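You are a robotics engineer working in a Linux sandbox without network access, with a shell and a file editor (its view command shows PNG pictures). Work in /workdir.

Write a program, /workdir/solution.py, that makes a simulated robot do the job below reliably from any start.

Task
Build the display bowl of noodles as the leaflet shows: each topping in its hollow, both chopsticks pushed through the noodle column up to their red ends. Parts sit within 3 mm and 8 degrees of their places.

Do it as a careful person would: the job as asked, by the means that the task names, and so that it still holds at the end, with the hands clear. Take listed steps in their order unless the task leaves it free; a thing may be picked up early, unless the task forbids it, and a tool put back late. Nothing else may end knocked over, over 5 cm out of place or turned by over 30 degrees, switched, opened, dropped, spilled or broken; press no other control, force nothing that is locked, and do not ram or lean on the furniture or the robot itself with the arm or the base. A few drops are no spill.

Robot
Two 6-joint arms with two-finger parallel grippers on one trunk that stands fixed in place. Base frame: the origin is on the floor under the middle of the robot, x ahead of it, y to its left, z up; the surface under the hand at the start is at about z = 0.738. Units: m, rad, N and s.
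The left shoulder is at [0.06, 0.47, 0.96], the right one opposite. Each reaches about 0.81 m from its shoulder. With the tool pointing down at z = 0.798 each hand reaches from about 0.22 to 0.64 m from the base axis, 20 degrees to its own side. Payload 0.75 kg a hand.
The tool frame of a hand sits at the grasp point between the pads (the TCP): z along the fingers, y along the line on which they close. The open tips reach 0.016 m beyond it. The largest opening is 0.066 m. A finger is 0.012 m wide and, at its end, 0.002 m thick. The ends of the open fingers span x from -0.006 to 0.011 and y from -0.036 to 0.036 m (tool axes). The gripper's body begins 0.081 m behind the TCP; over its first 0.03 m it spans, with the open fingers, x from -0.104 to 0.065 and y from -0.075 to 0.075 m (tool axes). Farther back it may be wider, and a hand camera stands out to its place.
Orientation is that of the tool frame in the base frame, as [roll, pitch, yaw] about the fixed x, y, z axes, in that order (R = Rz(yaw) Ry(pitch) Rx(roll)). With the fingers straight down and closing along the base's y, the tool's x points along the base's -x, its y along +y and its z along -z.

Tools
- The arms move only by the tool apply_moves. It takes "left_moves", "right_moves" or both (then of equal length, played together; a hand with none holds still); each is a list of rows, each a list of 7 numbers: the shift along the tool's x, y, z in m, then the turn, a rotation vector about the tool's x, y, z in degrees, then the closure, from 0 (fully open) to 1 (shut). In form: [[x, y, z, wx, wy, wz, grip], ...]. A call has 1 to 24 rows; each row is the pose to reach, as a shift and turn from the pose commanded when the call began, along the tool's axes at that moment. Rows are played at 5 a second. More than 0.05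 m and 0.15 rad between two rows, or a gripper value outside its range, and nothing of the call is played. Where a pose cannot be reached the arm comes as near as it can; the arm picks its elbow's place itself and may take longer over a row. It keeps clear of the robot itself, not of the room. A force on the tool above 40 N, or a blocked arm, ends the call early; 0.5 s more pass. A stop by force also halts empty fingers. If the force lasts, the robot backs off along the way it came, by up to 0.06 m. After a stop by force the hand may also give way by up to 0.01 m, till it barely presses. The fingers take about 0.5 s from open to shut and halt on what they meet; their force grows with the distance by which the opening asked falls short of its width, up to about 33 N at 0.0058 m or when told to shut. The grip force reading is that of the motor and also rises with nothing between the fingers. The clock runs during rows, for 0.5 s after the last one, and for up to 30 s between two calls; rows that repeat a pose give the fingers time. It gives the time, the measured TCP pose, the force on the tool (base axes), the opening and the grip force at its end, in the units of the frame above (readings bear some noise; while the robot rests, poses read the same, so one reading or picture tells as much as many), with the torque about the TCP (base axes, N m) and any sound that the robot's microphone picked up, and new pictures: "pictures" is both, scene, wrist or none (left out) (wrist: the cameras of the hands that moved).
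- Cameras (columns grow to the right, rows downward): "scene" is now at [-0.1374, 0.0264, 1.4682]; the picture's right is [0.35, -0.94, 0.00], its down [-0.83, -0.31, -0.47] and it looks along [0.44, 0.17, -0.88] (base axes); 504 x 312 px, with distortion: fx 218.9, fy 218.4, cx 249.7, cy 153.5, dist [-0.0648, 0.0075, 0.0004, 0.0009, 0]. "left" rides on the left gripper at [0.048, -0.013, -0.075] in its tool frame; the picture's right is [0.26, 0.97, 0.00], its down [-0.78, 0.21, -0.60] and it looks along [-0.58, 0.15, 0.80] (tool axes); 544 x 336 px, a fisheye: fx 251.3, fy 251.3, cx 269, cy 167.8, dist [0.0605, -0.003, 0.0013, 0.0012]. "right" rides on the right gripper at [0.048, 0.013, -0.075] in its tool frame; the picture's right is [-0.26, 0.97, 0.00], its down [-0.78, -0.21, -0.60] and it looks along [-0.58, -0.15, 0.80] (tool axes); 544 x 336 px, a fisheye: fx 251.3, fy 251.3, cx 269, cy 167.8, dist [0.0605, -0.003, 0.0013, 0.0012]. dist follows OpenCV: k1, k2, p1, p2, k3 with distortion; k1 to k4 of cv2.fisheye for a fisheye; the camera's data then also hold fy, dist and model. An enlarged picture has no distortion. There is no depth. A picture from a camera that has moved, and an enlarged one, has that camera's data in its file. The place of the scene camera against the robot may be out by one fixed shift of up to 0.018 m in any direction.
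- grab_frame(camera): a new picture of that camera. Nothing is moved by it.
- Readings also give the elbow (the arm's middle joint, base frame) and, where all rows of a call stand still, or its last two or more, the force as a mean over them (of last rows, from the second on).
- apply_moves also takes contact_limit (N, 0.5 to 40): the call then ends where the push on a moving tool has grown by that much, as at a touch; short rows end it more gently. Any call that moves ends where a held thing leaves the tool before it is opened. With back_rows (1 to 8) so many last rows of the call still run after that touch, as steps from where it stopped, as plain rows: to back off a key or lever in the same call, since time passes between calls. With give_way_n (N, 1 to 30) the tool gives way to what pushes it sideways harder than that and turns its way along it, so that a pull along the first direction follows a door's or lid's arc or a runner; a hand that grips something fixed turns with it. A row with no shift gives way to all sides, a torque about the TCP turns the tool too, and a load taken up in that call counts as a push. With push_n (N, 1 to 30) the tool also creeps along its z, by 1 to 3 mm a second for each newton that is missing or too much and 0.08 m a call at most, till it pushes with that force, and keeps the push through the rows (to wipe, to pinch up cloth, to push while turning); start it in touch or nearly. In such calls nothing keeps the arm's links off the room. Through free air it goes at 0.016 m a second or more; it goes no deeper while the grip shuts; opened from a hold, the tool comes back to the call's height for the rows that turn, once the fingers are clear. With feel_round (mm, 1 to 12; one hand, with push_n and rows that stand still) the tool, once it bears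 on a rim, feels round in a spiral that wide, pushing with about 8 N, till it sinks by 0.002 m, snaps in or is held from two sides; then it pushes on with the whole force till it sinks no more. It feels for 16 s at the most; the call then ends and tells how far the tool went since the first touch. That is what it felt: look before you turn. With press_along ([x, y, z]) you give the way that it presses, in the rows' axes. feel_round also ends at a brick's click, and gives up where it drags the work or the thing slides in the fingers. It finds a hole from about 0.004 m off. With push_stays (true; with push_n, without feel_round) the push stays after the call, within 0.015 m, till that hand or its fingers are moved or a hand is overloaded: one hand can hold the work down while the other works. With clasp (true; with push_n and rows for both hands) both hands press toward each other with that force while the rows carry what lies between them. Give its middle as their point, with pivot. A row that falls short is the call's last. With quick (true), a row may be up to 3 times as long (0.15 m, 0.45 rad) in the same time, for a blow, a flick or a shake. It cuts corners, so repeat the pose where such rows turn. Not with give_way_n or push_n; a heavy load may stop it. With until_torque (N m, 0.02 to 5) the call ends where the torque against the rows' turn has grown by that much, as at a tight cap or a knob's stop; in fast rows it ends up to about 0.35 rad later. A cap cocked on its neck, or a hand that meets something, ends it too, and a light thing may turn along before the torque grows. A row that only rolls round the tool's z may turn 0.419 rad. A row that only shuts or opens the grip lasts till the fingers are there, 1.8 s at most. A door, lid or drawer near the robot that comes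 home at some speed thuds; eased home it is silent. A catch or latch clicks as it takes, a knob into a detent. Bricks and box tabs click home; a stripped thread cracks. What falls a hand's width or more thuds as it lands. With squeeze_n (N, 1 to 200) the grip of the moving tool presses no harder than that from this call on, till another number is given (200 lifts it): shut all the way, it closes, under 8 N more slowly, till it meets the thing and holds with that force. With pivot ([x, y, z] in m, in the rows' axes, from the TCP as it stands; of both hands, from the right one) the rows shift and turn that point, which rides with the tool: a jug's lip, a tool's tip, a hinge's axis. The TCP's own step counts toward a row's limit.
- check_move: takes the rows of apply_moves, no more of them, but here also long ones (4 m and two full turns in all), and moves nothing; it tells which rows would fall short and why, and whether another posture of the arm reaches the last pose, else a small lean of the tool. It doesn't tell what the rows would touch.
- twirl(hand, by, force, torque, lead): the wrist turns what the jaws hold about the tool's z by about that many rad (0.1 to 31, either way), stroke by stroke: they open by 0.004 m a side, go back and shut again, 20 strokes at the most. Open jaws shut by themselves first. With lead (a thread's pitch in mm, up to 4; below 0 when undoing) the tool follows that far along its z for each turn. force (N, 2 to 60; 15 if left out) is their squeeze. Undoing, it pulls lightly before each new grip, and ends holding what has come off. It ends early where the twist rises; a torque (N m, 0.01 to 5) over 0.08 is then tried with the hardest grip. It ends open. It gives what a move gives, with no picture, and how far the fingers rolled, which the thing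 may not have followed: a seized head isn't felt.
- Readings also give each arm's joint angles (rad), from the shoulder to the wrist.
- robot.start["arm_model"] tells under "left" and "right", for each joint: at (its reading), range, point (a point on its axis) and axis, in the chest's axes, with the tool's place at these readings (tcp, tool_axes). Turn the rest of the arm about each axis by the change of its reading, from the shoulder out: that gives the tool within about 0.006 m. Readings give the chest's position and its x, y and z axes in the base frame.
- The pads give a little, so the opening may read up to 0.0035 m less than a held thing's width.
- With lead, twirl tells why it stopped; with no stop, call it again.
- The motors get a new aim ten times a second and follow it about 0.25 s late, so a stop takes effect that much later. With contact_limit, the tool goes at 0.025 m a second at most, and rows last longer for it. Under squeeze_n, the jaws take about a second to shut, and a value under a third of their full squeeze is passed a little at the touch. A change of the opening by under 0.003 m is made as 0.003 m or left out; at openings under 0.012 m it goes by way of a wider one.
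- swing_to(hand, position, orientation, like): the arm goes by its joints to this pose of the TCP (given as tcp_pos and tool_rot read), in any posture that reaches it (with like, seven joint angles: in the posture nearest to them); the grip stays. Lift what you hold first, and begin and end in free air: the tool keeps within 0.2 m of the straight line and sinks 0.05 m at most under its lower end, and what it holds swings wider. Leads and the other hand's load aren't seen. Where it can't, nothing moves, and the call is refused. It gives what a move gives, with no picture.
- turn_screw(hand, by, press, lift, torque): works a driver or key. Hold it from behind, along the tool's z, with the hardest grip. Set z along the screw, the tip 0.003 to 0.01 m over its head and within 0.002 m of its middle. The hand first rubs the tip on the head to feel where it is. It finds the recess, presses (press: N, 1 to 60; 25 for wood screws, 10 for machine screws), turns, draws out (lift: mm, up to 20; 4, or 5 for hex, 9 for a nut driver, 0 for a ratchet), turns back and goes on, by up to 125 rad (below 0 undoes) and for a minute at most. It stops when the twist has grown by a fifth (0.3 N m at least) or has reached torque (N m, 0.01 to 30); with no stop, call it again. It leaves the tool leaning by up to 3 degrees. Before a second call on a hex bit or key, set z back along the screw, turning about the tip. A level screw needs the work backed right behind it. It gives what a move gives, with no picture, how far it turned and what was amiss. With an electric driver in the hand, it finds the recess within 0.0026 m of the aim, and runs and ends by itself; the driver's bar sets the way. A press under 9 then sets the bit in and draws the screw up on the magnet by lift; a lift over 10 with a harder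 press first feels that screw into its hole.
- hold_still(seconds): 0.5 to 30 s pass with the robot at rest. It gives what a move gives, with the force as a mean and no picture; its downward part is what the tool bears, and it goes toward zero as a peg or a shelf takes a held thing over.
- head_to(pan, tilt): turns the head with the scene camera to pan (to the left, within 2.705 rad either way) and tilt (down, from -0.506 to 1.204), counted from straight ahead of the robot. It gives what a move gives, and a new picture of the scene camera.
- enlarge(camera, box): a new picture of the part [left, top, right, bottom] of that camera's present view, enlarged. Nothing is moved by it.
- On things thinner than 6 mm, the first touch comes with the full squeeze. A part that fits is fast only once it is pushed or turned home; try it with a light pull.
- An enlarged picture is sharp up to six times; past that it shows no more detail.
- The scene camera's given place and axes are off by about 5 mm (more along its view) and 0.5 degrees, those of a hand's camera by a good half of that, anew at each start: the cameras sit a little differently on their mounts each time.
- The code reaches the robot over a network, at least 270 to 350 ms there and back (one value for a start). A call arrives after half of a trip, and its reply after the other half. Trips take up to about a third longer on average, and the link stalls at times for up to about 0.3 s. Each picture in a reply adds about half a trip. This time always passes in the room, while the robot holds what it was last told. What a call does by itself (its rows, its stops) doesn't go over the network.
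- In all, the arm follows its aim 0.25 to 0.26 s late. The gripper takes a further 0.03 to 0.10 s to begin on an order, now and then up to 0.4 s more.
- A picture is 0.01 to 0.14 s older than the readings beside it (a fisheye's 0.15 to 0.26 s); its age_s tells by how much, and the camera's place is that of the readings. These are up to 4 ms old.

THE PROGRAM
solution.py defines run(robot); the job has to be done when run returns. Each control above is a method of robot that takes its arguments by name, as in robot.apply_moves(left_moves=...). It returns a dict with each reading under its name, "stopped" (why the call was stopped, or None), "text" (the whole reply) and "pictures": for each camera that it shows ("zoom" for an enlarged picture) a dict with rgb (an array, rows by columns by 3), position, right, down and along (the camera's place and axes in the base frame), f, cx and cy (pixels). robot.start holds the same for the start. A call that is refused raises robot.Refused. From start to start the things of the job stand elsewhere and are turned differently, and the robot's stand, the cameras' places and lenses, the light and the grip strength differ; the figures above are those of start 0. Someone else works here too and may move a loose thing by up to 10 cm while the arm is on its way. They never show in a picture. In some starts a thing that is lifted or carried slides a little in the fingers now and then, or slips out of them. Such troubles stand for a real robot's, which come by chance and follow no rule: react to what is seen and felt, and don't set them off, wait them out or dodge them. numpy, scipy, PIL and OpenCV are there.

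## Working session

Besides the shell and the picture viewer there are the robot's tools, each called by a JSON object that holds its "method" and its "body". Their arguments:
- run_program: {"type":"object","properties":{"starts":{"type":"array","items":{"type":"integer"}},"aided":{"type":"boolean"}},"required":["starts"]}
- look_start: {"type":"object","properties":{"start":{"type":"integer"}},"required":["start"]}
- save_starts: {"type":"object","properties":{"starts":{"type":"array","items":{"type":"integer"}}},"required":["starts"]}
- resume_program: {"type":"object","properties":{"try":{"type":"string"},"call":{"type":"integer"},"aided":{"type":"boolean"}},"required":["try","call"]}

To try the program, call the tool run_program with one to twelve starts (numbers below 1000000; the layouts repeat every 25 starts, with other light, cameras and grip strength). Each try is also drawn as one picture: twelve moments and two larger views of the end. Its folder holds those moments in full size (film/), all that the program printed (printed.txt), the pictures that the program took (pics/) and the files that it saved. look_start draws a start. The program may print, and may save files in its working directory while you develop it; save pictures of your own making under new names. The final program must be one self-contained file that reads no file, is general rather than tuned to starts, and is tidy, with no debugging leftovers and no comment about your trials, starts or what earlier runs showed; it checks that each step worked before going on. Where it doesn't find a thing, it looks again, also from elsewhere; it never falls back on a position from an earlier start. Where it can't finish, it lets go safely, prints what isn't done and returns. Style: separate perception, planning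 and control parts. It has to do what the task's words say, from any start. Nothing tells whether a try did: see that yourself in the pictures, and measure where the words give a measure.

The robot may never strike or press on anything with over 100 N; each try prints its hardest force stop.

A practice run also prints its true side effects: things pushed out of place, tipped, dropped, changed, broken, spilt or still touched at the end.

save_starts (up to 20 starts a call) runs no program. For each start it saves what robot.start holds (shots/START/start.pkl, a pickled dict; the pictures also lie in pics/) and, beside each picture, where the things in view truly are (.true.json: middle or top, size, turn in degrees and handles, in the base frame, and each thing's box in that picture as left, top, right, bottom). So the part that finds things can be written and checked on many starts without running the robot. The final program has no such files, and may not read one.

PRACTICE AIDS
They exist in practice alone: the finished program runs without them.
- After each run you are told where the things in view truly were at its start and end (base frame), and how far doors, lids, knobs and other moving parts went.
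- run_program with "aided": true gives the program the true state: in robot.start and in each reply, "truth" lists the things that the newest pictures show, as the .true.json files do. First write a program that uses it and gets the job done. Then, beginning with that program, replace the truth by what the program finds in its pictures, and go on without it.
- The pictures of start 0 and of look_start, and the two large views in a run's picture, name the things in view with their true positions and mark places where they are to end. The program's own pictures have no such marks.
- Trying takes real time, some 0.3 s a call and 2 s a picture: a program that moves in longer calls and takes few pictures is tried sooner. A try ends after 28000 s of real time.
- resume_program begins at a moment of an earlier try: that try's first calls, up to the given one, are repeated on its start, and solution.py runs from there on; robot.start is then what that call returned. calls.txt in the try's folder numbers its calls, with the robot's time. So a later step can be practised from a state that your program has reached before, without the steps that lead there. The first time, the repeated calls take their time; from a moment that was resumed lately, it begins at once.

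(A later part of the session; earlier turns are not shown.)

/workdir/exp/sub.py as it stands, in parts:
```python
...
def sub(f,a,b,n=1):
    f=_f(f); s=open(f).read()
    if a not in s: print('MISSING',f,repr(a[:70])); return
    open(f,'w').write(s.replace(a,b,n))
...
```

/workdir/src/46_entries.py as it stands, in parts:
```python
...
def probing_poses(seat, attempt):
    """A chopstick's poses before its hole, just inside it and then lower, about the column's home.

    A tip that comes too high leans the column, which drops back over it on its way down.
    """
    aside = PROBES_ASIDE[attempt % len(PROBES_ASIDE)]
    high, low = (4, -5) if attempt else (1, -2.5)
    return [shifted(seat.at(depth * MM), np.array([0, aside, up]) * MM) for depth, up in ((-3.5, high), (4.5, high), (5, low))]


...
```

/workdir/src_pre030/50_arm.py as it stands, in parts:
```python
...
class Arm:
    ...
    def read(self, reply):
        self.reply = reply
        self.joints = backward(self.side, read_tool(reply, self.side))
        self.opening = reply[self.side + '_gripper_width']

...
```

```bash
cd /workdir; grep "TRIAL\|HOLE\|IN$\|FAILED\|threaded" runs/034_start41/trace.txt | sed 's/lag.*//; s/  HOLE//' | cut -c1-100
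```

```text
[570] TRIAL 0 0
[573]  depth -8.4 off (2.9 -2.1) angles (-1.4 -0.9 -0.8) 
[578]  depth 1.2 off (0.3 -3.0) angles (-1.1 2.9 -0.0) 
[584]  depth 1.4 off (1.1 -3.3) angles (0.4 3.3 -0.3) 
[590]  depth 1.4 off (1.7 -3.4) angles (0.2 2.6 -0.1) 
[599]  depth 5.9 off (0.6 -3.1) angles (-0.4 0.3 -0.5) 
[602]  depth 12.9 off (1.1 -1.1) angles (0.2 1.9 -0.3) 
[602] IN
[603] TRIAL 0 -7
[606]  depth -6.8 off (1.2 -0.2) angles (0.4 -1.0 -0.4) 
[614]  depth 5.8 off (0.8 -4.8) angles (-0.8 2.0 0.0) 
[617]  depth 14.7 off (1.9 -3.9) angles (-0.2 2.9 -0.4) 
[617] IN
[618] TRIAL 0 -3.5
[621]  depth -9.7 off (-1.4 -1.3) angles (0.2 -0.1 -0.0) 
[626]  depth 5.9 off (0.5 -4.4) angles (-0.5 0.9 -0.2) 
[629]  depth 19.6 off (1.4 -3.2) angles (-0.7 -0.9 -0.1) 
[629] IN
[630] TRIAL 0 0
[633]  depth -8.0 off (0.0 -0.9) angles (-0.4 -1.0 -0.4) 
[640]  depth 4.2 off (1.1 -2.0) angles (-0.3 0.1 -0.2) 
[643]  depth 10.5 off (1.3 -1.2) angles (-0.4 2.3 -0.1) 
[643] IN
[644] TRIAL 0 -7
[647]  depth -8.0 off (1.3 0.4) angles (0.1 -1.2 -0.1) 
[652]  depth 5.3 off (1.5 -4.6) angles (-0.4 2.0 -0.3) 
[655]  depth 15.6 off (2.7 -3.7) angles (-0.6 2.7 -0.0) 
[655] IN
[656] TRIAL -2 -3.5
[659]  depth -7.5 off (-0.2 0.4) angles (-0.3 0.2 0.3) 
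[664]  depth 5.5 off (0.5 -4.9) angles (-1.5 0.5 -0.2) 
[667]  depth 20.9 off (1.2 -3.4) angles (-2.4 -2.0 -0.3) 
[667] IN
[668] TRIAL 3.5 -3.5
[671]  depth -9.6 off (-1.8 -0.6) angles (-0.2 -0.4 0.1) 
[677]  depth -0.3 off (4.3 -7.5) angles (-0.5 1.8 -0.1) 
[683]  depth -0.3 off (5.8 -5.4) angles (0.4 2.7 -0.5) 
[688]  depth -0.4 off (6.3 -6.5) angles (0.9 2.0 -0.3) 
[693]  depth 5.8 off (0.5 -4.4) angles (-0.5 2.1 0.1) 
[696]  depth 18.8 off (2.7 -2.6) angles (-0.3 0.2 -0.2) 
[696] IN
[697] TRIAL 0 -3.5
[700]  depth -7.8 off (-1.8 -1.0) angles (-0.0 -0.6 -0.1) 
[705]  depth 6.1 off (0.7 -4.7) angles (-0.6 0.7 -0.5) 
[708]  depth 20.7 off (1.8 -3.1) angles (-0.4 -1.3 -0.4) 
[708] IN
[709] TRIAL -1.5 0
[712]  depth -9.2 off (-1.4 -0.4) angles (0.5 -0.4 -0.2) 
[720]  depth -0.1 off (-1.5 -4.1) angles (0.1 3.1 0.2) 
[725]  depth -0.2 off (-2.6 -4.4) angles (0.8 3.0 0.1) 
[730]  depth 6.3 off (0.5 -4.2) angles (-1.0 0.2 -0.3) 
[733]  depth 13.7 off (0.9 -2.0) angles (-1.9 1.7 -0.4) 
[733] IN
[734] TRIAL 0 -2
[737]  depth -8.0 off (-1.3 -0.6) angles (-0.2 -0.8 -0.1) 
[742]  depth 4.5 off (0.5 -4.8) angles (-0.5 0.3 -0.7) 
[745]  depth 13.6 off (0.8 -1.7) angles (-0.8 2.0 -0.1) 
[745] IN
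[746] TRIAL 0 -5
[749]  depth -8.2 off (0.8 0.4) angles (0.0 -0.7 -0.2) 
[754]  depth 4.5 off (0.4 -4.6) angles (-0.3 1.1 -0.3) 
[757]  depth 20.0 off (0.9 -3.6) angles (-1.2 -1.3 -0.2) 
[757] IN
[762]  depth -7.4 off (2.4 -0.8) angles (0.5 -0.6 -0.3) 
[772]  depth 6.4 off (0.5 -2.2) angles (-0.6 0.1 -0.1) 
[775]  depth 14.2 off (2.6 -2.3) angles (-0.7 1.3 -0.5) 
[778]  depth 23.1 off (2.4 -2.8) angles (-0.3 0.5 -0.4) 
[781]  depth 32.9 off (2.1 -3.6) angles (-0.9 -1.7 -0.7) 
[784]  depth 44.0 off (2.0 -3.4) angles (-0.3 -1.6 -0.1) 
[787]  depth 55.8 off (1.7 -2.4) angles (0.2 -0.9 0.2) 
[790]  depth 66.2 off (1.9 -2.2) angles (0.1 -1.1 -0.4) 
[793]  depth 75.2 off (1.9 -2.4) angles (0.3 -0.7 -0.5) 
[799]   threaded 0.83 (0.8 -0.2 -0.7 0.0 1.6 -0.3)
```

```bash
cd /workdir && python3 - <<'EOF'
exec(open('exp/sub.py').read())
sub('46','(4, -5) if attempt','(4.5, -6) if attempt')
EOF
cp -r src src_034; cat src/00_head.py src/10_geometry.py src/15_shape.py src/25_kinematics.py src/26_hand.py src/28_scene.py
```

```text
"""Builds the display bowl of noodles with a two-armed robot.

The file has these parts: geometry, the kit and the robot as models, perception,
planning, control, and the job itself. All lengths are in metres and all poses are
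4 x 4 matrices in the table frame: the base frame as the head camera sees it, levelled.
"""
import itertools
from contextlib import suppress
from dataclasses import dataclass, field, replace
from functools import cached_property, lru_cache

import cv2
import numpy as np
from scipy.optimize import least_squares
from scipy.spatial import ConvexHull
from scipy.spatial.transform import Rotation

MM = 0.001
DEG = np.pi / 180
UP = np.array([0.0, 0.0, 1.0])


class Trouble(Exception):
    """A step did not work out; the text says what was seen or felt."""


class Halt(Trouble):
    """The robot ended a move early."""
# ======================================================================================
# Geometry
# ======================================================================================

def pose_of(position=(0, 0, 0), rotation=None):
    pose = np.eye(4)
    pose[:3, 3] = position
    if rotation is not None:
        pose[:3, :3] = rotation
    return pose


def turn(vector):
    """The rotation matrix of a rotation vector."""
    return cv2.Rodrigues(np.asarray(vector, float))[0]


def turn_vector(rotation):
    return Rotation.from_matrix(rotation[..., :3, :3]).as_rotvec()


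def about(axis, angle):
    """Rotation matrices about the x (0), y (1) or z (2) axis, for any array of angles."""
    angle = np.asarray(angle, float)
    i, j = (axis + 1) % 3, (axis + 2) % 3
    rotation = np.zeros(angle.shape + (3, 3))
    rotation[..., axis, axis] = 1
    rotation[..., i, i] = rotation[..., j, j] = np.cos(angle)
    rotation[..., j, i] = np.sin(angle)
    rotation[..., i, j] = -np.sin(angle)
    return rotation


def flat_pose(x, y, z, yaw):
    return pose_of((x, y, z), about(2, yaw))


def yaw_of(pose):
    return np.arctan2(pose[1, 0], pose[0, 0])


def tilt_of(pose):
    return np.arccos(np.clip(pose[2, 2], -1, 1))


def lean_of(pose):
    """The rotation vector that would set the steepest axis of a pose upright."""
    axis = pose[:3, np.abs(pose[2, :3]).argmax()]
    return unit(np.cross(axis * np.sign(axis[2]), UP)) * np.arccos(min(abs(axis[2]), 1))


def wrap(angle, period=2 * np.pi):
    return (angle + period / 2) % period - period / 2


def inverse(pose):
    out = np.zeros_like(pose)
    out[..., :3, :3] = np.swapaxes(pose[..., :3, :3], -1, -2)
    out[..., :3, 3] = -np.einsum('...ij,...j->...i', out[..., :3, :3], pose[..., :3, 3])
    out[..., 3, 3] = 1
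    return out


def rigid(pose):
    """A pose rid of the stretch that rounding gives it."""
    return pose_of(pose[:3, 3], turn(turn_vector(pose)))


def moved(pose, points):
    return np.asarray(points) @ pose[:3, :3].T + pose[:3, 3]


def shifted(pose, shift):
    out = pose.copy()
    out[..., :3, 3] += shift
    return out


def step_pose(step):
    """The pose of a step given as shift and rotation vector."""
    return pose_of(step[:3], turn(step[3:]))


def step_between(start, end):
    """The step from one pose to another, along the first one's axes."""
    change = inverse(start) @ end
    return np.r_[change[:3, 3], turn_vector(change)]


def apart(first, second, radius):
    """How far two poses lie apart, for points within a radius of their origin."""
    step = step_between(first, second)
    return length(step[:3]) + radius * length(step[3:])


def blend(start, end, share):
    return start @ step_pose(step_between(start, end) * share)


def length(vectors):
    return np.linalg.norm(vectors, axis=-1)


def unit(vectors):
    return vectors / np.maximum(length(vectors), 1e-12)[..., None]


def heading(angle):
    return np.stack([np.cos(angle), np.sin(angle), np.zeros_like(angle)], -1)


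class Hull:
    """A convex solid with its face planes and its edges."""

    def __init__(self, corners):
        hull = ConvexHull(corners)
        self.corners = np.asarray(corners, float)[hull.vertices]
        planes = hull.equations
        same = np.abs(planes[:, None] - planes[None]).max(-1) < 1e-6
        face = same.argmax(1)
        self.planes = planes[np.unique(face)]
        self.edges = []
        for index, (triangle, others) in enumerate(zip(hull.simplices, hull.neighbors)):
            for corner, other in enumerate(others):
                if other > index and face[other] != face[index]:
                    a, b = hull.points[np.delete(triangle, corner)]
                    self.edges.append((a, b, planes[index, :3], planes[other, :3]))
        self.middle = self.corners.mean(0)
        self.radius = length(self.corners - self.middle).max()

    def distance(self, points):
        """Signed distance to the faces; a little short of the truth off the corners."""
        return (points @ self.planes[:, :3].T + self.planes[:, 3]).max(-1)

    def hides(self, eye, points, margin=0.0):
        """Whether the solid, grown by the margin, lies between the eye and the points."""
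        start = self.planes[:, :3] @ eye + self.planes[:, 3] - margin
        slope = (points - eye) @ self.planes[:, :3].T
        with np.errstate(divide='ignore', invalid='ignore'):
            cross = -start / slope
        enter = np.where(slope < 0, cross, 0).max(-1)
        leave = np.where(slope >= 0, cross, 1).min(-1)
        return np.maximum(enter, 0) < np.minimum(leave, 1)


def box_corners(low, high):
    return np.array(list(itertools.product(*zip(low, high))), float)


def box(low, high):
    """A box between two corners given in millimetres."""
    return Hull(box_corners(low, high) * MM)


def ring(radius, sides=16, phase=0.0):
    return radius * heading(np.arange(sides) * 2 * np.pi / sides + phase)[:, :2]


def rectangle(along, across):
    return np.array([[1, 1], [-1, 1], [-1, -1], [1, -1]]) * [along / 2, across / 2]


def outward(outline):
    """The outward normals of the sides of an anticlockwise outline."""
    side = np.roll(outline, -1, 0) - outline
    return unit(np.c_[side[:, 1], -side[:, 0]])


def grown(outline, by):
    """An outline with each side moved outward."""
    after = outward(outline)
    before = np.roll(after, 1, 0)
    return outline + by * (before + after) / (1 + (before * after).sum(1))[:, None]


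def inside_by(outline, points):
    """How far points lie inside an anticlockwise convex outline."""
    normals = outward(outline)
    return ((outline * normals).sum(1) - np.asarray(points)[..., :2] @ normals.T).min(-1)


def outline_around(points):
    """The anticlockwise convex outline of points as seen from above."""
    return points[ConvexHull(points[:, :2]).vertices, :2]


def at_height(outline, z):
    return np.c_[outline, np.full(len(outline), z)]


def loft(outline, levels):
    """A solid from an outline and (height, inset) pairs, all in millimetres."""
    return Hull(np.vstack([at_height(grown(outline, -inset), z) for z, inset in levels]) * MM)




def skin(hulls, gap):
    """Points that cover the faces of solids."""
    points = []
    for hull in hulls:
        low, high = hull.corners.min(0), hull.corners.max(0)
        grid = np.array(list(itertools.product(*map(np.linspace, low, high, ((high - low) / gap).astype(int) + 2))))
        depth = hull.distance(grid)
        points += [hull.corners, grid[(depth < 1e-6) & (depth > -0.7 * gap)]]
        points += [np.linspace(a, b, int(length(b - a) / gap) + 2)[1:-1] for a, b, _, _ in hull.edges]
    return np.vstack(points)
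class Shape:
    """What a thing looks like: convex solids, and lines that are drawn on it.

    Each mark is a chain of points in millimetres with the normal of the face it lies on.
    Edges inside the outline show only on solids with flat-shaded faces.
    """

    def __init__(self, solids, marks=(), flat=False):
        self.solids = solids
        edges = [(*edge, flat and edge[2] @ edge[3] < 0.8) for solid in solids for edge in solid.edges]
        for chain, normal in marks:
            edges += [(a * MM, b * MM, normal, normal, True) for a, b in zip(chain, chain[1:])]
        self.ends = np.array([edge[:2] for edge in edges])
        self.normals = np.array([edge[2:4] for edge in edges], float)
        self.sharp = np.array([edge[4] for edge in edges])
        self.corners = np.vstack([solid.corners for solid in solids] or [self.ends[:, 0]])
        self.middle = (self.corners.min(0) + self.corners.max(0)) / 2
        self.radius = length(self.corners - self.middle).max()

    @cached_property
    def filling(self):
        """Some points that are spread through the solids."""
        low, high = self.corners.min(0), self.corners.max(0)
        points = np.random.default_rng(0).uniform(low, high, (3000, 3))
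        return points[np.min([solid.distance(points) for solid in self.solids], 0) < -1 * MM][:60]

    @cached_property
    def skin(self):
        return skin(self.solids, 12 * MM)

    def lines(self, eye):
        """The ends of the lines that face an eye."""
        facing = np.einsum('efk,ek->ef', self.normals, eye - self.ends[:, 0]) > 0
        return self.ends[np.where(self.sharp, facing.any(1), facing[:, 0] != facing[:, 1])]


def loop(outline, z):
    """A closed mark on a level face."""
    return at_height(np.vstack([outline, outline[:1]]), z), UP


# ======================================================================================
# The arms as a model
# ======================================================================================

SIDES = ('left', 'right')
MIRROR = {'left': -1.0, 'right': 1.0}
SHOULDER = {'left': np.array([0.06, 0.47, 0.96]), 'right': np.array([0.06, -0.47, 0.96])}
UPPER_ARM = np.array([0.05955, 0.0, 0.3])
FOREARM = 0.3
HAND = 0.1997
JOINT_LOW = np.array([-2.9, -1.7, 0.4, -2.9, 0.15, -3.0])
JOINT_HIGH = np.array([2.9, 1.2, 2.85, 2.9, 2.1, 3.0])


def arm_frames(side, joints):
    """The elbow's place and the tool's pose for any array of six joint angles."""
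    q = np.moveaxis(np.asarray(joints, float), -1, 0)
    sign = MIRROR[side]
    upper = about(2, sign * q[0]) @ about(1, q[1])
    lower = upper @ about(1, q[2])
    elbow = SHOULDER[side] + upper @ UPPER_ARM
    tool = np.zeros(q.shape[1:] + (4, 4))
    tool[..., :3, :3] = lower @ about(2, sign * q[3]) @ about(1, q[4]) @ about(2, sign * q[5])
    tool[..., :3, 3] = elbow + FOREARM * lower[..., 2] + HAND * tool[..., :3, 2]
    tool[..., 3, 3] = 1
    return elbow, tool


def forward(side, joints):
    return arm_frames(side, joints)[1]


def backward(side, tool):
    """The joint angles, elbow up and wrist bent down, of tool poses; stretched out beyond reach."""
    sign = MIRROR[side]
    wrist = tool[..., :3, 3] - HAND * tool[..., :3, 2] - SHOULDER[side]
    span, upper, crook = length(wrist), length(UPPER_ARM), np.arctan2(UPPER_ARM[0], UPPER_ARM[2])
    span = np.clip(span, 0.05, upper + FOREARM - 1 * MM)
    at_shoulder = np.arccos((upper ** 2 + span ** 2 - FOREARM ** 2) / (2 * upper * span))
    at_wrist = np.arccos((FOREARM ** 2 + span ** 2 - upper ** 2) / (2 * FOREARM * span))
    waist = np.arctan2(wrist[..., 1], wrist[..., 0])
    shoulder = np.arctan2(length(wrist[..., :2]), wrist[..., 2]) - at_shoulder - crook
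    elbow = at_shoulder + at_wrist + crook
    rest = np.swapaxes(about(2, waist) @ about(1, shoulder + elbow), -1, -2) @ tool[..., :3, :3]
    return np.stack([sign * waist, shoulder, elbow, sign * np.arctan2(rest[..., 1, 2], rest[..., 0, 2]),
                     np.arccos(np.clip(rest[..., 2, 2], -1, 1)),
                     sign * np.arctan2(rest[..., 2, 1], -rest[..., 2, 0])], -1)


def tool_pose(position, azimuth, lean=0.0, roll=0.0):
    """A tool that points down and leans toward the azimuth, rolled about its own axis."""
    return pose_of(position, about(2, azimuth) @ about(1, np.pi - lean) @ about(2, roll))


def read_tool(reply, side):
    return pose_of(reply[side + '_tcp_pos'], Rotation.from_euler('xyz', reply[side + '_tool_rot']).as_matrix())


def weight_levers(side, joints):
    """How hard the arm's weight bears on each joint, as a lever in metres."""
    elbow, tool = arm_frames(side, joints)
    wrist = tool[..., :3, 3] - HAND * tool[..., :3, 2]
    hand = tool[..., :3, 3] - 0.6 * HAND * tool[..., :3, 2]
    out = heading(MIRROR[side] * np.asarray(joints)[..., 0])
    elbow, wrist, hand = (((p - SHOULDER[side]) * out).sum(-1) for p in (elbow, wrist, hand))
    levers = np.zeros(np.shape(joints))
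    levers[..., 1] = 0.4 * elbow + 0.2 * wrist + 0.4 * hand
    levers[..., 2] = 0.33 * (wrist - elbow) + 0.67 * (hand - elbow)
    levers[..., 4] = hand - wrist
    return levers


FULL_OPENING = 66 * MM
PAD = np.array([0.0, 0.0, 14.5 * MM])
FINGER_SECTIONS = ((16, -5, 5, 0, 0.7), (-14, -16.3, 10.6, 3.3, 15.4), (-56, -29, 25, 8, 29), (-81, -29, 25, 8, 29))


def finger(sign, opening, sections=FINGER_SECTIONS):
    """A finger in the tool frame, from its sections: z, the span of x, and the span of y."""
    return Hull(np.array([[x, sign * (y + opening / MM / 2), z] for z, *xs, inner, outer in sections
                          for x in xs for y in (inner, outer)]) * MM)


def fingers(opening):
    return [finger(sign, opening, FINGER_SECTIONS[k:k + n]) for sign in (1, -1) for k, n in ((0, 2), (1, 3))]


def hand_body(side):
    """The gripper's body, its camera, its bracket and the wrist, in the tool frame."""
    low, high = sorted((-2 * MIRROR[side], 28 * MIRROR[side]))
    return [box((-42, -77, -118), (34, 77, -79)), box((28, low, -104), (64, high, -74)),
            box((-120, -26, -148), (-30, 26, -100)), box((-34, -34, -240), (34, 34, -116))]


DECK_EDGE = np.array([0.17, 0.831])
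SHOULDER_FOOT = np.array([0.101, 0.888])
GUARD_BALLS = np.array([[0, y * sign, z, radius] for sign in (1, -1) for y, z, radius in (
    (30, -5, 26.5), (30, -48, 43), (21, -90, 63), (0, -150, 50), (0, -200, 60))]) * MM


def body_gaps(side, tools):
    """How far the balls by which the robot guards a hand lie beyond and above its deck and its shoulder's foot."""
    middles = GUARD_BALLS[:, :3] @ np.swapaxes(tools[..., :3, :3], -1, -2) + tools[..., None, :3, 3]
    around = np.stack([length(middles[..., :2] - SHOULDER[side][:2]), middles[..., 2]], -1)
    return np.stack([middles[..., ::2] - DECK_EDGE, around - SHOULDER_FOOT], -3)


def body_room(side, tools):
    """How far a hand is from the robot's body, at tool poses as the robot reads them."""
    return (length(np.maximum(body_gaps(side, tools), 0)) - GUARD_BALLS[:, 3]).min((-1, -2))


def body_lift(side, tools, room):
    """How far a hand has to rise to have some room from the robot's body."""
    beyond, above = np.moveaxis(body_gaps(side, tools), -1, 0)
    lacking = (GUARD_BALLS[:, 3] + room) ** 2 - np.maximum(beyond, 0) ** 2
    return np.where(lacking > 0, np.sqrt(np.abs(lacking)) - above, -np.inf).max((-1, -2))
# ======================================================================================
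# The scene as a model
# ======================================================================================

@dataclass(eq=False)
class Thing:
    kind: Kind
    pose: np.ndarray

    @property
    def solids(self):
        return [(solid, self.pose) for solid in self.kind.shape.solids]

    @property
    def middle(self):
        return moved(self.pose, self.kind.shape.middle)

    @property
    def corners(self):
        return moved(self.pose, self.kind.shape.corners)

    @property
    def hover(self):
        """How far above their hold the fingertips are clear of the thing."""
        return max(40 * MM, np.ptp(self.corners[:, 2]) / 2 + 20 * MM)

    @property
    def leans(self):
        return length(lean_of(self.pose)) > 4 * DEG

    @property
    def uprightness(self):
        """1 where the thing stands, 0 where it lies on its side and -1 where it is upside down."""
        return abs(self.pose[2, 2]) if self.kind.rolls > 1 else self.pose[2, 2]

    @property
    def level(self):
        """The table's axes at the thing's middle, in the thing's frame."""
        return inverse(self.pose) @ pose_of(self.middle)

    def turned(self, vector):
        """The thing's pose after a turn about its middle."""
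        return pose_of(self.middle, turn(vector)) @ inverse(self.level)

    def distance(self, spots):
        """How far spots lie from the thing, as seen from above."""
        outline, spots = outline_around(self.corners), np.asarray(spots)[..., :2]
        sides, offsets = np.roll(outline, -1, 0) - outline, spots[..., None, :] - outline
        shares = np.clip((offsets * sides).sum(-1) / ((sides ** 2).sum(-1) + 1e-12), 0, 1)
        return length(offsets - shares[..., None] * sides).min(-1) * (inside_by(outline, spots) < 0)


@dataclass
class Scene:
    """What is known of the table: its height, outline and colour, and what stands on it.

    unseen: spots that no picture has shown. doubtful: things that are still to be looked
    at from near. cleared: things that were suspected but not there. mishaps: the tool's
    poses at troubles. cramped: parts that no hand could take, once for each time.
    lost: for each kind, where a part of it last went missing.
    """
    table: float
    bowl: np.ndarray
    top: np.ndarray = None
    tone: np.ndarray = None
    unseen: np.ndarray = None
    loose: list = field(default_factory=list)
    seated: dict = field(default_factory=dict)
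    doubtful: list = field(default_factory=list)
    cleared: list = field(default_factory=list)
    mishaps: list = field(default_factory=list)
    cramped: list = field(default_factory=list)
    lost: dict = field(default_factory=dict)

    def in_bowl(self):
        return [Thing(seat.kind, self.bowl @ pose) for seat, pose in self.seated.items()]

    def open_seats(self, kinds=KINDS):
        return [seat for seat in SEATS if seat.kind in kinds and seat not in self.seated]

    def due_seats(self):
        """The open seats of the leaflet's first unfinished step; of the column's holes, only the lower one."""
        seats = next(filter(None, map(self.open_seats, STEPS)))
        return seats[:1] if seats[0].kind is CHOPSTICK else seats

    def over_noodles(self, thing):
        offset = thing.middle - self.bowl[:3, 3]
        return length(offset[:2]) < BOWL_RADIUS and offset[2] > -4 * MM

    def strays(self):
        """The parts that lie in the bowl but not in their places."""
        return [thing for thing in self.loose if self.over_noodles(thing)]

    def move_bowl(self, pose):
        pose = flat_pose(*pose[:2, 3], self.bowl[2, 3], yaw_of(pose))
        for thing in self.strays():
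            thing.pose = pose @ inverse(self.bowl) @ thing.pose
        self.bowl = pose

    def host_of(self, seat):
        """The pose of what holds a seat, turned as the leaflet has it."""
        if seat.host is None:
            return self.bowl
        pose = self.seated.get(seat.host, seat.host.home)
        return self.bowl @ pose @ inverse(seat.host.turn_of(inverse(seat.host.home) @ pose))

    def solids(self, without=(), bowl=True):
        things = [thing for thing in self.loose if thing not in without] + self.in_bowl() * bowl
        return [(solid, self.bowl) for solid in BOWL_SOLIDS * bowl] + [each for thing in things for each in thing.solids]

    def cover(self, view, more=()):
        """A test of which points of the bowl's surface a view does not show."""
        solids = self.solids(bowl=False) + [each for thing in self.in_bowl() + list(more) for each in thing.solids]
        hidden = in_the_way(solids, self.bowl[:3, 3], BOWL_RADIUS)
        return lambda _, points: hidden(view, points) | view.blocked(points)

    def screen(self, thing, reach=10 * MM):
        """A test of which points of a thing the other things hide from a view."""
        return in_the_way(self.solids([thing]), thing.middle, thing.kind.shape.radius + reach)

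    def remoteness(self, kind, spots):
        """From 0 to 1, how far spots lie from where a part of a kind went missing."""
        return np.clip(length(spots[..., :2] - self.lost.get(kind, np.full(3, 9.0))[:2]) / 0.25 - 0.4, 0, 1)

    def missing(self, kind):
        """How many things of a kind are neither in the bowl nor known to be on the table."""
        return kind.count - sum(each.kind is kind for each in itertools.chain(self.loose, self.seated))


def in_the_way(solids, middle, radius):
    """A test of which points within a radius of a middle are hidden from a view by solids."""
    middles = np.reshape([moved(pose, solid.middle) for solid, pose in solids], (-1, 3))
    spans = radius + np.array([solid.radius for solid, _ in solids])

    def hidden(view, points):
        way, offsets = unit(middle - view.eye), middles - view.eye
        mask = np.zeros(points.shape[:-1], bool)
        for index in np.flatnonzero((length(np.cross(offsets, way)) < spans) & ((middles - middle) @ way < spans)):
            solid, back = solids[index][0], inverse(solids[index][1])
            mask |= solid.hides(moved(back, view.eye), moved(back, points), 0.5 * MM)
        return mask

    return hidden
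```

```bash
cd /workdir && cat src/40_room.py src/42_transfers.py src/44_strokes.py
```

```text
# ======================================================================================
# Planning: room to move in
# ======================================================================================

class Relief:
    """The heights of solids on a square grid, with each solid widened by a margin."""

    def __init__(self, solids, floor, middle, half, step, margin):
        self.solids, self.corner, self.step = solids, np.asarray(middle)[:2] - half, step
        run = np.arange(int(2 * half / step) + 1) * step
        self.heights = np.full((len(run), len(run)), float(floor))
        for solid, pose in solids:
            corners = moved(pose, solid.corners)
            low = np.clip((corners.min(0)[:2] - margin - self.corner) / step, 0, len(run)).astype(int)
            high = np.clip((corners.max(0)[:2] + margin - self.corner) / step + 2, 0, len(run)).astype(int)
            if (high <= low).any():
                continue
            planes = solid.planes @ inverse(pose)
            x, y = self.corner[0] + run[low[0]:high[0], None, None], self.corner[1] + run[low[1]:high[1], None]
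            room = margin * length(planes[:, :2]) - planes[:, 3] - x * planes[:, 0] - y * planes[:, 1]
            up = planes[:, 2] > -1e-6
            top = (room[..., up] / np.maximum(planes[up, 2], 1e-6)).min(-1)
            bottom = (room[..., ~up] / planes[~up, 2]).max(-1)
            window = self.heights[low[0]:high[0], low[1]:high[1]]
            np.maximum(window, np.where(top > bottom, np.minimum(top, corners[:, 2].max()), floor), out=window)

    def over(self, points):
        """How high the solids stand over points."""
        cells = np.clip((points[..., :2] - self.corner) / self.step + 0.5, 0, len(self.heights) - 1).astype(int)
        return self.heights[cells[..., 0], cells[..., 1]] - points[..., 2]

    def lift(self, poses, points):
        """How far points that ride with each of many poses have to rise to clear the solids."""
        return self.over(points @ np.swapaxes(poses[..., :3, :3], -1, -2) + poses[..., None, :3, 3]).max(-1)


def table_relief(scene, margin, bowl=True):
    return Relief(scene.solids(bowl=bowl), scene.table, (0.4, 0.0), 0.9, 4 * MM, margin)


@lru_cache(maxsize=None)
def fingertip_points(opening_in_mm):
    return skin(fingers(opening_in_mm * MM)[::2], 3.5 * MM)


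@lru_cache(maxsize=None)
def hand_points(side, opening_in_mm):
    return skin(fingers(opening_in_mm * MM)[1::2] + hand_body(side), 18 * MM)


def travel_path(model, start, goal, relief, points, gap):
    """Joint angles that take the points up, over all that is in the way, and down to a goal."""
    end = model.joints(goal)
    share = np.linspace(0, 1, 60)
    path = start + (end - start) * share[:, None]
    tools = model.tool(path)
    direct = tools[0, 2, 3] + (tools[-1, 2, 3] - tools[0, 2, 3]) * share
    lifts = np.maximum(relief.lift(tools, points) + gap, body_lift(model.side, forward(model.side, path), 20 * MM))
    heights = np.maximum(tools[:, 2, 3] + lifts, direct)
    heights = np.minimum(np.maximum.accumulate(heights), np.maximum.accumulate(heights[::-1])[::-1])
    run = np.r_[0, np.cumsum(length(np.diff(tools[:, :2, 3], axis=0)))]
    heights = (heights - 0.8 * np.maximum(np.abs(run[:, None] - run) - 30 * MM, 0)).max(1)
    heights = np.r_[np.linspace(direct[0], heights[0], 10), heights, np.linspace(heights[-1], direct[-1], 10)]
    tools = np.concatenate([tools[[0] * 10], tools, tools[[-1] * 10]])
    tools[:, 2, 3] = heights
    return np.clip(np.unwrap(model.joints(tools), axis=0), np.minimum(JOINT_LOW, start), np.maximum(JOINT_HIGH, start))


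def viewpoints(model, relief, target, gap):
    """Tool poses from which a hand's camera looks down at a target, the handiest first."""
    toward = target - SHOULDER[model.side]
    azimuth = np.arctan2(toward[1], toward[0])
    tools = []
    for aside, lean, roll, far in itertools.product((-0.9, 0, 0.9), (-0.45, -0.2, 0.05, 0.3, 0.55), np.arange(-2.7, 2.8, 0.45),
                                                    (0.19, 0.24, 0.3, 0.37, 0.45)):
        tool = tool_pose((0, 0, 0), azimuth + aside, lean, roll)
        camera = tool @ model.mount
        if camera[2, 2] < -0.5:
            tools.append((shifted(tool, target - far * camera[:3, 2] - camera[:3, 3]), 14 * far + 4 * camera[2, 2]))
    tools, costs = map(np.array, zip(*tools))
    costs += posture_costs(model, tools)
    points = np.vstack([hand_points(model.side, 66), fingertip_points(66)[::9]])
    costs[relief.lift(tools, points) > -gap] = np.inf
    eyes = (tools @ model.mount)[:, :3, 3]
    for point in target + at_height(ring(10 * MM, 4), 5 * MM):
        costs += 2 * np.any([solid.hides(moved(inverse(pose), point), moved(inverse(pose), eyes)) for solid, pose in relief.solids], 0)
    order = np.argsort(costs)[:np.isfinite(costs).sum()]
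    return tools[order], costs[order]


def second_viewpoint(model, relief, tool, target):
    """A tool pose near a given one from which the hand's camera sees a target from another side."""
    way = unit((tool @ model.mount)[:3, 3] - target)
    tools = np.array([pose_of(target, turn(22 * DEG * unit(np.cross(way, side)))) @ shifted(tool, way * back - target)
                      for side in at_height(ring(1, 12), 0) for back in (0, 20 * MM, 50 * MM)])
    eyes = (tools @ model.mount)[:, :3, 3] - target
    lifts = np.maximum(relief.lift(tools, np.vstack([hand_points(model.side, 50), fingertip_points(30)[::5]])), 0)
    costs = np.minimum(posture_costs(model, tools), 50) + 300 * lifts + 10 * length(eyes) - 3 * unit(eyes)[:, 2]
    return shifted(tools, UP * lifts[:, None])[costs.argmin()]


def varied_viewpoints(model, relief, target, count):
    """Viewpoints that differ as much as they can in each joint."""
    tools, costs = viewpoints(model, relief, target, 55 * MM)
    joints = model.joints(tools) * [2, 2, 2, 2, 2, 0.7]
    chosen = [0] if len(tools) else []
    while 0 < len(chosen) < min(count, len(tools)):
        chosen.append(np.argmax(length(joints[:, None] - joints[chosen]).min(1) - 0.4 * costs))
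    return tools[chosen]


def viewpoints_around(models, relief, target, count):
    """The hand that sees a target best, and its tool poses for views from different sides."""
    ranked = {side: viewpoints(model, relief, target, 60 * MM) for side, model in models.items()}
    side = min(ranked, key=lambda each: ranked[each][1].min(initial=np.inf))
    tools, costs = ranked[side]
    ways = unit((tools @ models[side].mount)[:, :3, 3] - target)
    chosen = [0] if len(tools) else []
    while 0 < len(chosen) < min(count, len(tools)):
        chosen.append(np.argmin(costs - 6 * np.minimum(length(ways[:, None] - ways[chosen]).min(1), 1)))
    return side, tools[chosen]


def likeliest_unseen(scene, kinds):
    """How likely a part of some kinds is to lie at the likeliest patch of unseen spots, and which spots these are."""
    if not len(scene.unseen):
        return 0.0, None
    nearness = 1 - 0.7 * np.min([scene.remoteness(kind, scene.unseen) * (kind in scene.lost) for kind in kinds], 0)
    weights = np.where(inside_by(scene.top, scene.unseen) > 0, 1, 0.3) * nearness ** 3
    patch = max((length(scene.unseen - spot) < 70 * MM for spot in scene.unseen), key=lambda near: weights[near].sum())
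    return 0.55 * nearness[patch].max(), patch
# ======================================================================================
# Planning: which hand takes a part, and how
# ======================================================================================

STEEPEST = np.cos(56 * DEG)


@dataclass
class Hold:
    """The tool's pose in a part's frame, the part's width between the fingers, and a cost."""
    tool: np.ndarray
    width: float
    cost: float = 0.0


@dataclass
class Transfer:
    """A part's way to a goal, which is in a seat or else on the table.

    The bank is how the part is rolled over by the time that the fingers have shut on it.
    """
    side: str
    thing: Thing
    hold: Hold
    bank: np.ndarray
    opening: float
    goal: np.ndarray
    seat: Seat
    cost: float

    @property
    def grasp(self):
        return self.thing.pose @ self.bank @ self.hold.tool

    @property
    def way(self):
        """The way along which the fingers come down on the part."""
        return way_out(self.grasp) if self.thing.leans or self.hold.width > 10 * MM else UP


@lru_cache(maxsize=None)
def holds_of(kind):
    holds = []
    for direction, half_turn, pitch in itertools.product(kind.grips, (0, np.pi), np.arange(-180, 180, 10) * DEG):
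        across, by_its_ends = heading(direction), kind in (EGG, BAMBOO, SEAWEED) and direction == 0
        point = np.array([kind.grip_at[0], 0, kind.grip_at[1]])
        if kind in TOPPINGS:
            point[2] = point[2] + 4 * MM * abs(np.sin(pitch)) if np.cos(pitch) > STEEPEST else kind.height / 2
        elif by_its_ends:
            point[2] += 23 * MM
        spans = kind.outline @ across[:2] * MM
        point += across * ((spans.min() + spans.max()) / 2 - point @ across)
        rotation = about(2, direction + half_turn - np.pi / 2) @ about(1, np.pi + pitch)
        cost = by_its_ends * (8.0 if kind is SEAWEED else 1.5)
        holds.append(Hold(pose_of(point, rotation) @ pose_of(-PAD), np.ptp(spans), cost))
    return holds


def banks_of(kind):
    """The rolls that leave a part the same or in which a thin one yields to slanting fingers, and each hold's cost at them."""
    grip, thin = pose_of(UP * kind.grip_at[1]), np.array([hold.width < 10 * MM for hold in holds_of(kind)])
    angles = (0,) + (6, -6, 12, -12) * int(thin.any()) + (24, -24) * (kind is CHOPSTICK)
    banks = [turned_in_place(kind, np.eye(4), heading(0) * 2 * np.pi * k / kind.rolls)
             @ grip @ pose_of(rotation=about(0, angle * DEG)) @ inverse(grip) for k in range(kind.rolls) for angle in angles]
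    return np.array(banks), np.array([np.where(thin | (angle == 0), abs(angle) / 2, np.inf) for angle in angles * kind.rolls])


def faces_of(thing):
    """The poses in which a part can be put down: upright if it stands by itself, and else or if it has fallen, lying."""
    kind, up = thing.kind, thing.uprightness
    axes = kind.grips[:1] if kind in (EGG, BAMBOO, SEAWEED) else kind.grips
    on_its_side = kind is SEAWEED or kind is not CHOPSTICK and up < 0.9
    tilts = [heading(axis) * way * np.pi / 2 for axis in axes for way in (1, -1) if on_its_side]
    return [lying(kind, tilt) for tilt in [np.zeros(3)] * (kind is not SEAWEED) + tilts + [heading(0) * np.pi] * int(up < -0.5)]


def way_out(tool):
    """The steepest way in which open fingers slide off a part without brushing it."""
    return unit(UP - tool[:3, 1] * tool[2, 1])


def release_opening(width):
    return max(width + 4 * MM, 13 * MM)


def posture_costs(model, tools):
    """How awkward tool poses are for an arm; infinite where it cannot take them."""
    joints = model.joints(tools)
    slack = np.minimum(joints - JOINT_LOW, JOINT_HIGH - joints)
    room = body_room(model.side, forward(model.side, joints))
    camera_down = -(tools[..., :3, :3] @ unit(PAD - model.mount[:3, 3]))[..., 2]
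    costs = (np.clip(1 - slack / [0.3, 0.15, 0.5, 0.3, 0.25, 0.2], 0, 1) ** 2).sum(-1) * 3
    costs += 4 * (1 + tools[..., 2, 2]) + 3 * np.clip(0.85 - camera_down, 0, 1) + 0.3 * joints[..., 3] ** 2
    costs += np.maximum(2 - room / (10 * MM), 0) ** 2
    return np.where((slack.min(-1) > 0.02) & (room > -8 * MM), costs, np.inf)


def free_spots(scene, side, thing, count):
    """Spots with room for a part: handy for an arm, out of the bowl's way and apart from each other."""
    spots = np.array(list(itertools.product(np.arange(0.27, 0.62, 0.015), np.arange(-0.6, 0.61, 0.015))))
    scene = replace(scene, loose=[each for each in scene.loose if each is not thing])
    rooms = [inside_by(scene.top, spots)] + [each.distance(spots) for each in scene.loose]
    rooms += [length(spots - middle) - BOWL_RADIUS - 30 * MM for middle in np.linspace(scene.bowl[:2, 3], bowl_goal(scene), 5)]
    room = np.min(rooms, 0) - min(thing.kind.radius, 25 * MM)
    costs = np.clip(max(60 * MM, thing.kind.radius) - room, 0, None) / (12 * MM) + length(spots - thing.middle[:2]) / 0.25
    costs += ((length(spots - SHOULDER[side][:2]) - 0.39) / 0.08) ** 2 + np.where(room < 22 * MM, np.inf, 0)
    chosen = []
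    while len(chosen) < count and np.isfinite(costs).any():
        chosen.append(spots[costs.argmin()])
        costs[length(spots - chosen[-1]) < 0.1] = np.inf
    return chosen


class Planner:
    """Weighs the ways of moving parts, in the scene as it is known when the planner is made."""
    FINGER_MARGINS = (6 * MM, 3.5 * MM, 1.5 * MM)
    TIGHTNESS = np.array([0.0, 0.7, 2.5, np.inf])
    SEAT_WEIGHT = 1.5
    DETOUR = 5.0
    SLANT = 12.0
    MISHAP = 3.0
    HIDDEN_FOOT = 2.0

    def __init__(self, scene, models):
        self.scene, self.models = scene, models
        self._reliefs = {}

    def reliefs(self, thing, middle):
        middle = np.round(middle[:2] / (20 * MM)) * 20 * MM
        key = (thing, *middle)
        if key not in self._reliefs:
            solids, floor = self.scene.solids([thing]), self.scene.table
            self._reliefs[key] = [Relief(solids, floor, middle, 0.28, 4 * MM, 9 * MM)] + [
                Relief(solids, floor, middle, 0.09, 1 * MM, margin) for margin in self.FINGER_MARGINS]
        return self._reliefs[key]

    def costs(self, side, thing, poses, openings, approach):
        """The cost of each hold of a part at each of some poses that lie at one spot."""
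        tools = np.asarray(poses)[:, None] @ np.array([hold.tool for hold in holds_of(thing.kind)])
        costs = np.full(tools.shape[:2], np.inf)
        sizes = np.round(np.asarray(openings) / MM).astype(int) * (tools[..., 2, 2] < -STEEPEST)
        for size in np.unique(sizes[sizes > 0]):
            chosen = tools[sizes == size]
            _, first, back = np.unique(np.round(chosen, 5) + 0.0, True, True, axis=0)
            costs[sizes == size] = self.tool_costs(side, thing, chosen[first], size, approach)[back.ravel()]
        return costs

    def tool_costs(self, side, thing, tools, opening_in_mm, approach):
        """How awkward and how tight tool poses at a part are."""
        model = self.models[side]
        costs = np.maximum(posture_costs(model, tools), 0.5 * posture_costs(model, shifted(tools, approach)))
        costs += self.SLANT * tools[:, 2, 1] ** 2
        for tool in self.scene.mishaps:
            alike = (tools[:, :3, :3] * tool[:3, :3]).sum((1, 2)) > 1 + 2 * np.cos(15 * DEG)
            costs += self.MISHAP * (alike & (length(tools[:, :2, 3] - tool[:2, 3]) < 25 * MM))
        tools = tools[np.isfinite(costs)]
        if len(tools):
            coarse, *fine = self.reliefs(thing, (tools[:, :3, :3] @ PAD + tools[:, :3, 3]).mean(0))
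            touching = sum(relief.lift(tools, fingertip_points(opening_in_mm)) > -1.5 * MM for relief in fine)
            low = np.clip(coarse.lift(tools, hand_points(side, opening_in_mm)) / (12 * MM) + 1.4, 0, None)
            costs[np.isfinite(costs)] += self.TIGHTNESS[touching] + np.where(low < 1, low, np.inf)
        return costs

    def pick_costs(self, side, thing, poses):
        """The cost of each hold of a part at each of some poses, and how far to open for it.

        A part that lies low is taken a little higher, with the fingertips on the floor.
        """
        holds, lies = holds_of(thing.kind), Thing(thing.kind, poses[0])
        floor = self.scene.bowl[2, 3] if self.scene.over_noodles(lies) else self.scene.table
        poses = shifted(np.asarray(poses), UP * np.clip(8 * MM - np.ptp(np.maximum(lies.corners[:, 2], floor)) / 2, 0, 4.5 * MM))
        wide, narrow = ([min(hold.width + more, FULL_OPENING) for hold in holds] for more in (16 * MM, 9 * MM))
        roomy, tight = (self.costs(side, thing, poses, each, UP * lies.hover) for each in (wide, narrow))
        return np.minimum(roomy, tight + 1) + [hold.cost for hold in holds], np.where(roomy < tight + 1, wide, narrow)

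    def seat_costs(self, side, thing, seat):
        """The poses in which a part fills a seat, and the cost of each hold at each of them."""
        home, holds = self.scene.host_of(seat) @ seat.home, holds_of(seat.kind)
        poses = [home @ flat_pose(0, 0, 0, k * 2 * np.pi / seat.kind.turns) for k in range(seat.kind.turns)]
        approach = home[:3, :3] @ seat.way * (seat.depth + 20 * MM)
        costs = self.costs(side, thing, poses, [release_opening(hold.width) for hold in holds], approach)
        cameras = np.array([hold.tool for hold in holds]) @ self.models[side].mount
        in_sight = (unit(seat.lead - cameras[:, :3, 3]) * cameras[:, :3, 2]).sum(1) > np.cos(31 * DEG)
        if seat.kind is CHOPSTICK:
            in_sight &= cameras[:, :3, 2] @ -seat.way > 0.85
        if seat.kind is COLUMN:
            costs += self.HIDDEN_FOOT * (inside_by(COLUMN.outline * MM, cameras[:, :3, 3]) > -15 * MM)
        return poses, self.SEAT_WEIGHT * np.where(in_sight, costs, np.inf)

    def transfers(self, thing, seats, sides=SIDES):
        """The ways of taking a part to one of some seats or, with none given, aside; the best first.

        Where no hold suits both ends, the part is put down on the way to be taken anew.
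        """
        found, holds = [], holds_of(thing.kind)
        banks, bank_costs = banks_of(thing.kind)
        for side in sides:
            picks, openings = self.pick_costs(side, thing, thing.pose @ banks)
            picks += bank_costs
            best, picks = picks.argmin(0), picks.min(0)
            if np.isinf(picks).all():
                continue
            ends = [(seat, *self.seat_costs(side, thing, seat)) for seat in seats]
            onward = np.min([costs.min(0) for _, _, costs in ends] or [np.zeros(len(holds))], 0)
            if not seats or (picks + onward).min() > picks.min() + onward.min() + self.DETOUR:
                ends += [(None, *end) for end in self.stops(side, thing, onward)]
            for seat, poses, costs in ends:
                totals = picks + costs.min(0)
                found += [Transfer(side, thing, holds[k], banks[best[k]], openings[best[k], k], poses[costs[:, k].argmin()],
                                   seat, totals[k]) for k in np.flatnonzero(np.isfinite(totals))]
        return sorted(found, key=lambda transfer: transfer.cost)

    def ways_to(self, seat):
        """For each part that can fill a seat, its best way there."""
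        return [way for thing in self.scene.loose if thing.kind is seat.kind for way in self.transfers(thing, [seat])[:1]]

    def stops(self, side, thing, onward):
        """Poses on the table, and the cost of each hold there with that of the best way onward."""
        kind, scene, stops = thing.kind, self.scene, []
        for spot, face in itertools.product(free_spots(scene, side, thing, 2 if thing.uprightness > 0.9 else 4), faces_of(thing)):
            poses = np.array([flat_pose(*spot, scene.table, k * np.pi / 8) @ face for k in range(16)])
            poses = poses[self.reliefs(thing, spot)[0].lift(poses, kind.shape.skin) < 1 * MM]
            if len(poses):
                stops.append((poses, self.pick_costs(side, thing, poses)[0]))
        for _ in range(3):
            ends = [(poses, costs + (costs + onward).min(1, keepdims=True) + self.DETOUR) for poses, costs in stops]
            onward = np.min([onward] + [costs.min(0) for _, costs in ends], 0)
        return ends


def blockers(scene, models, thing):
    """The parts that have to go before a hand can take a part: as few as can be, and rather the handy ones."""
    def is_free(gone):
        planner = Planner(replace(scene, loose=[each for each in scene.loose if each not in gone]), models)
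        return any(np.isfinite(planner.pick_costs(side, thing, thing.pose @ banks)[0] + bank_costs).any() for side in SIDES)

    banks, bank_costs = banks_of(thing.kind)
    parts = [each for each in scene.loose if each is not thing and each.kind in KINDS and each.distance(thing.middle) < 0.25]
    if not is_free(parts):
        return []
    for part in sorted(parts, key=lambda each: each.kind in TOPPINGS):
        if is_free([each for each in parts if each is not part]):
            parts.remove(part)
    return parts


def next_seat(scene, models):
    """Of the seats that are due, the one that would be hardest to fill last."""
    def hardship(seat):
        others = {each: each.home for each in seats if each is not seat}
        ways = Planner(replace(scene, seated={**scene.seated, **others}), models).ways_to(seat)
        return scene.missing(seat.kind) <= 0, len(scene.open_seats([seat.kind])) - len(ways), max([0] + [way.cost for way in ways])

    seats = scene.due_seats()
    return seats[0] if len(seats) == 1 else max(seats, key=hardship)
# ======================================================================================
# Planning: drawing the bowl by its rim to where both hands reach into it
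# ======================================================================================

HANDY_SPOT = np.array([0.35, 0.03])
HANDY_YAW = -82 * DEG
RIM_GRIP = np.array([131 * MM, 0.0, 6 * MM])
RIM_WIDTH = 8 * MM
RIM_OPENING = 26 * MM
PIVOT_BEHIND = 26 * MM


@dataclass
class Stroke:
    """The poses that the bowl passes while a hand holds it, and that hand's pose in the bowl's frame."""
    side: str
    tool: np.ndarray
    poses: np.ndarray


def in_bowls_way(scene, goal):
    """The free parts that lie in the bowl's way to a goal, or too near to it there."""
    way = np.linspace(scene.bowl[:2, 3], goal, 8)
    return [thing for thing in scene.loose if thing.kind.stands_free and thing not in scene.strays()
            and min(thing.distance(way).min() - 5 * MM, thing.distance(goal) - 40 * MM) < BOWL_RADIUS]


def bowl_goal(scene):
    """The spot nearest to the handiest one where the bowl stands safely and clear of what cannot be moved."""
    spots = HANDY_SPOT + shift_grid(0.2, 5 * MM, np.eye(2))
    room = np.min([inside_by(scene.top, spots) - 85 * MM] + [
        thing.distance(spots) - BOWL_RADIUS - (25 + 55 * min(scene.cramped.count(thing), 3)) * MM for thing in scene.loose
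        if (thing in scene.cramped or not thing.kind.stands_free) and thing not in scene.strays()], 0)
    return spots[(length(spots - HANDY_SPOT) - 10 * np.minimum(room, 0)).argmin()]


def bowl_misses(poses, goal):
    """How far poses of the bowl are from a goal; under 1 is near enough."""
    yaws = np.arctan2(poses[..., 1, 0], poses[..., 0, 0])
    return np.hypot(length(poses[..., :2, 3] - goal) / (25 * MM), wrap(yaws - HANDY_YAW) / (22 * DEG))


def stroke_poses(bowl, grips, turns, pulls):
    """The bowl's poses along strokes. Held at its rim, it follows like a cart on two wheels."""
    turned = turns[:, None] * np.linspace(0, 1, 9)
    toward = heading(yaw_of(bowl) + grips[:, None] + turned)
    rolled = np.cumsum(np.pad(toward[:, 1:] + toward[:, :-1], ((0, 0), (1, 0), (0, 0))), 1) / 16
    poses = np.tile(bowl, turned.shape + (1, 1))
    poses[..., :3, :3] = about(2, yaw_of(bowl) + turned)
    return shifted(poses, pulls[:, None, None] * rolled + PIVOT_BEHIND * (toward - toward[:, :1]))


def bowl_room(scene, spots):
    """How far the bowl at spots is from the table's edge and from touching anything."""
    rooms = [inside_by(scene.top, spots) - 60 * MM]
    for thing in set(scene.loose) - set(scene.strays()):
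        height = (thing.corners[:, 2].max() - scene.table) / MM
        rooms.append(thing.distance(spots) - np.interp(height + 10, *BOWL_PROFILE.T[::-1]) * MM)
    return np.min(rooms, 0)


def next_stroke(scene, models, goal):
    """The stroke that brings the bowl nearest to a goal, or None where none brings it nearer."""
    grips, turns, pulls = np.array(list(itertools.product(
        np.arange(0, 360, 12) * DEG, np.arange(-100, 101, 10) * DEG, np.arange(-45, 166, 15) * MM))).T
    poses = stroke_poses(scene.bowl, grips, turns, pulls)
    room = bowl_room(scene, poses[..., :2, 3])
    gains = bowl_misses(scene.bowl, goal) - bowl_misses(poses[:, -1], goal) + np.minimum(pulls, 0) / (60 * MM)
    useful = (gains > 0.5) & (room.min(1) >= np.minimum(room[:, 0], 15 * MM) - 1e-6)
    grips, poses, gains = grips[useful], poses[useful], gains[useful]
    around = np.tile(np.eye(4), (len(grips), 1, 1))
    around[:, :3, :3] = about(2, grips)
    relief, best, most = table_relief(scene, 10 * MM, bowl=False), None, -np.inf
    own = Relief([each for thing in scene.in_bowl() for each in thing.solids], scene.table, scene.bowl[:3, 3], 0.3, 2 * MM, 4 * MM)
    for side, half_turn, pitch in itertools.product(SIDES, (-0.5 * np.pi, 0.5 * np.pi), (0, -25 * DEG, 25 * DEG)):
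        model = models[side]
        hold = pose_of(RIM_GRIP + UP * 3 * MM * abs(np.sin(pitch)), about(2, half_turn) @ about(1, np.pi + pitch))
        holds = around @ hold @ pose_of(-PAD)
        tools = poses[:, ::2] @ holds[:, None]
        smooth = np.abs(np.diff(model.joints(tools), axis=1)).max((1, 2), initial=0) < 1
        merits = np.where(smooth, gains - 0.5 * posture_costs(model, tools).max(1), -np.inf)
        points = np.vstack([hand_points(side, round(RIM_OPENING / MM)), fingertip_points(round(RIM_OPENING / MM))])
        for index in np.argsort(-merits)[:200]:
            if merits[index] > most and max(relief.lift(tools[index], points).max(), own.lift(tools[index, 0], points)) < 0:
                best, most = Stroke(side, holds[index], poses[index]), merits[index]
    return best
```

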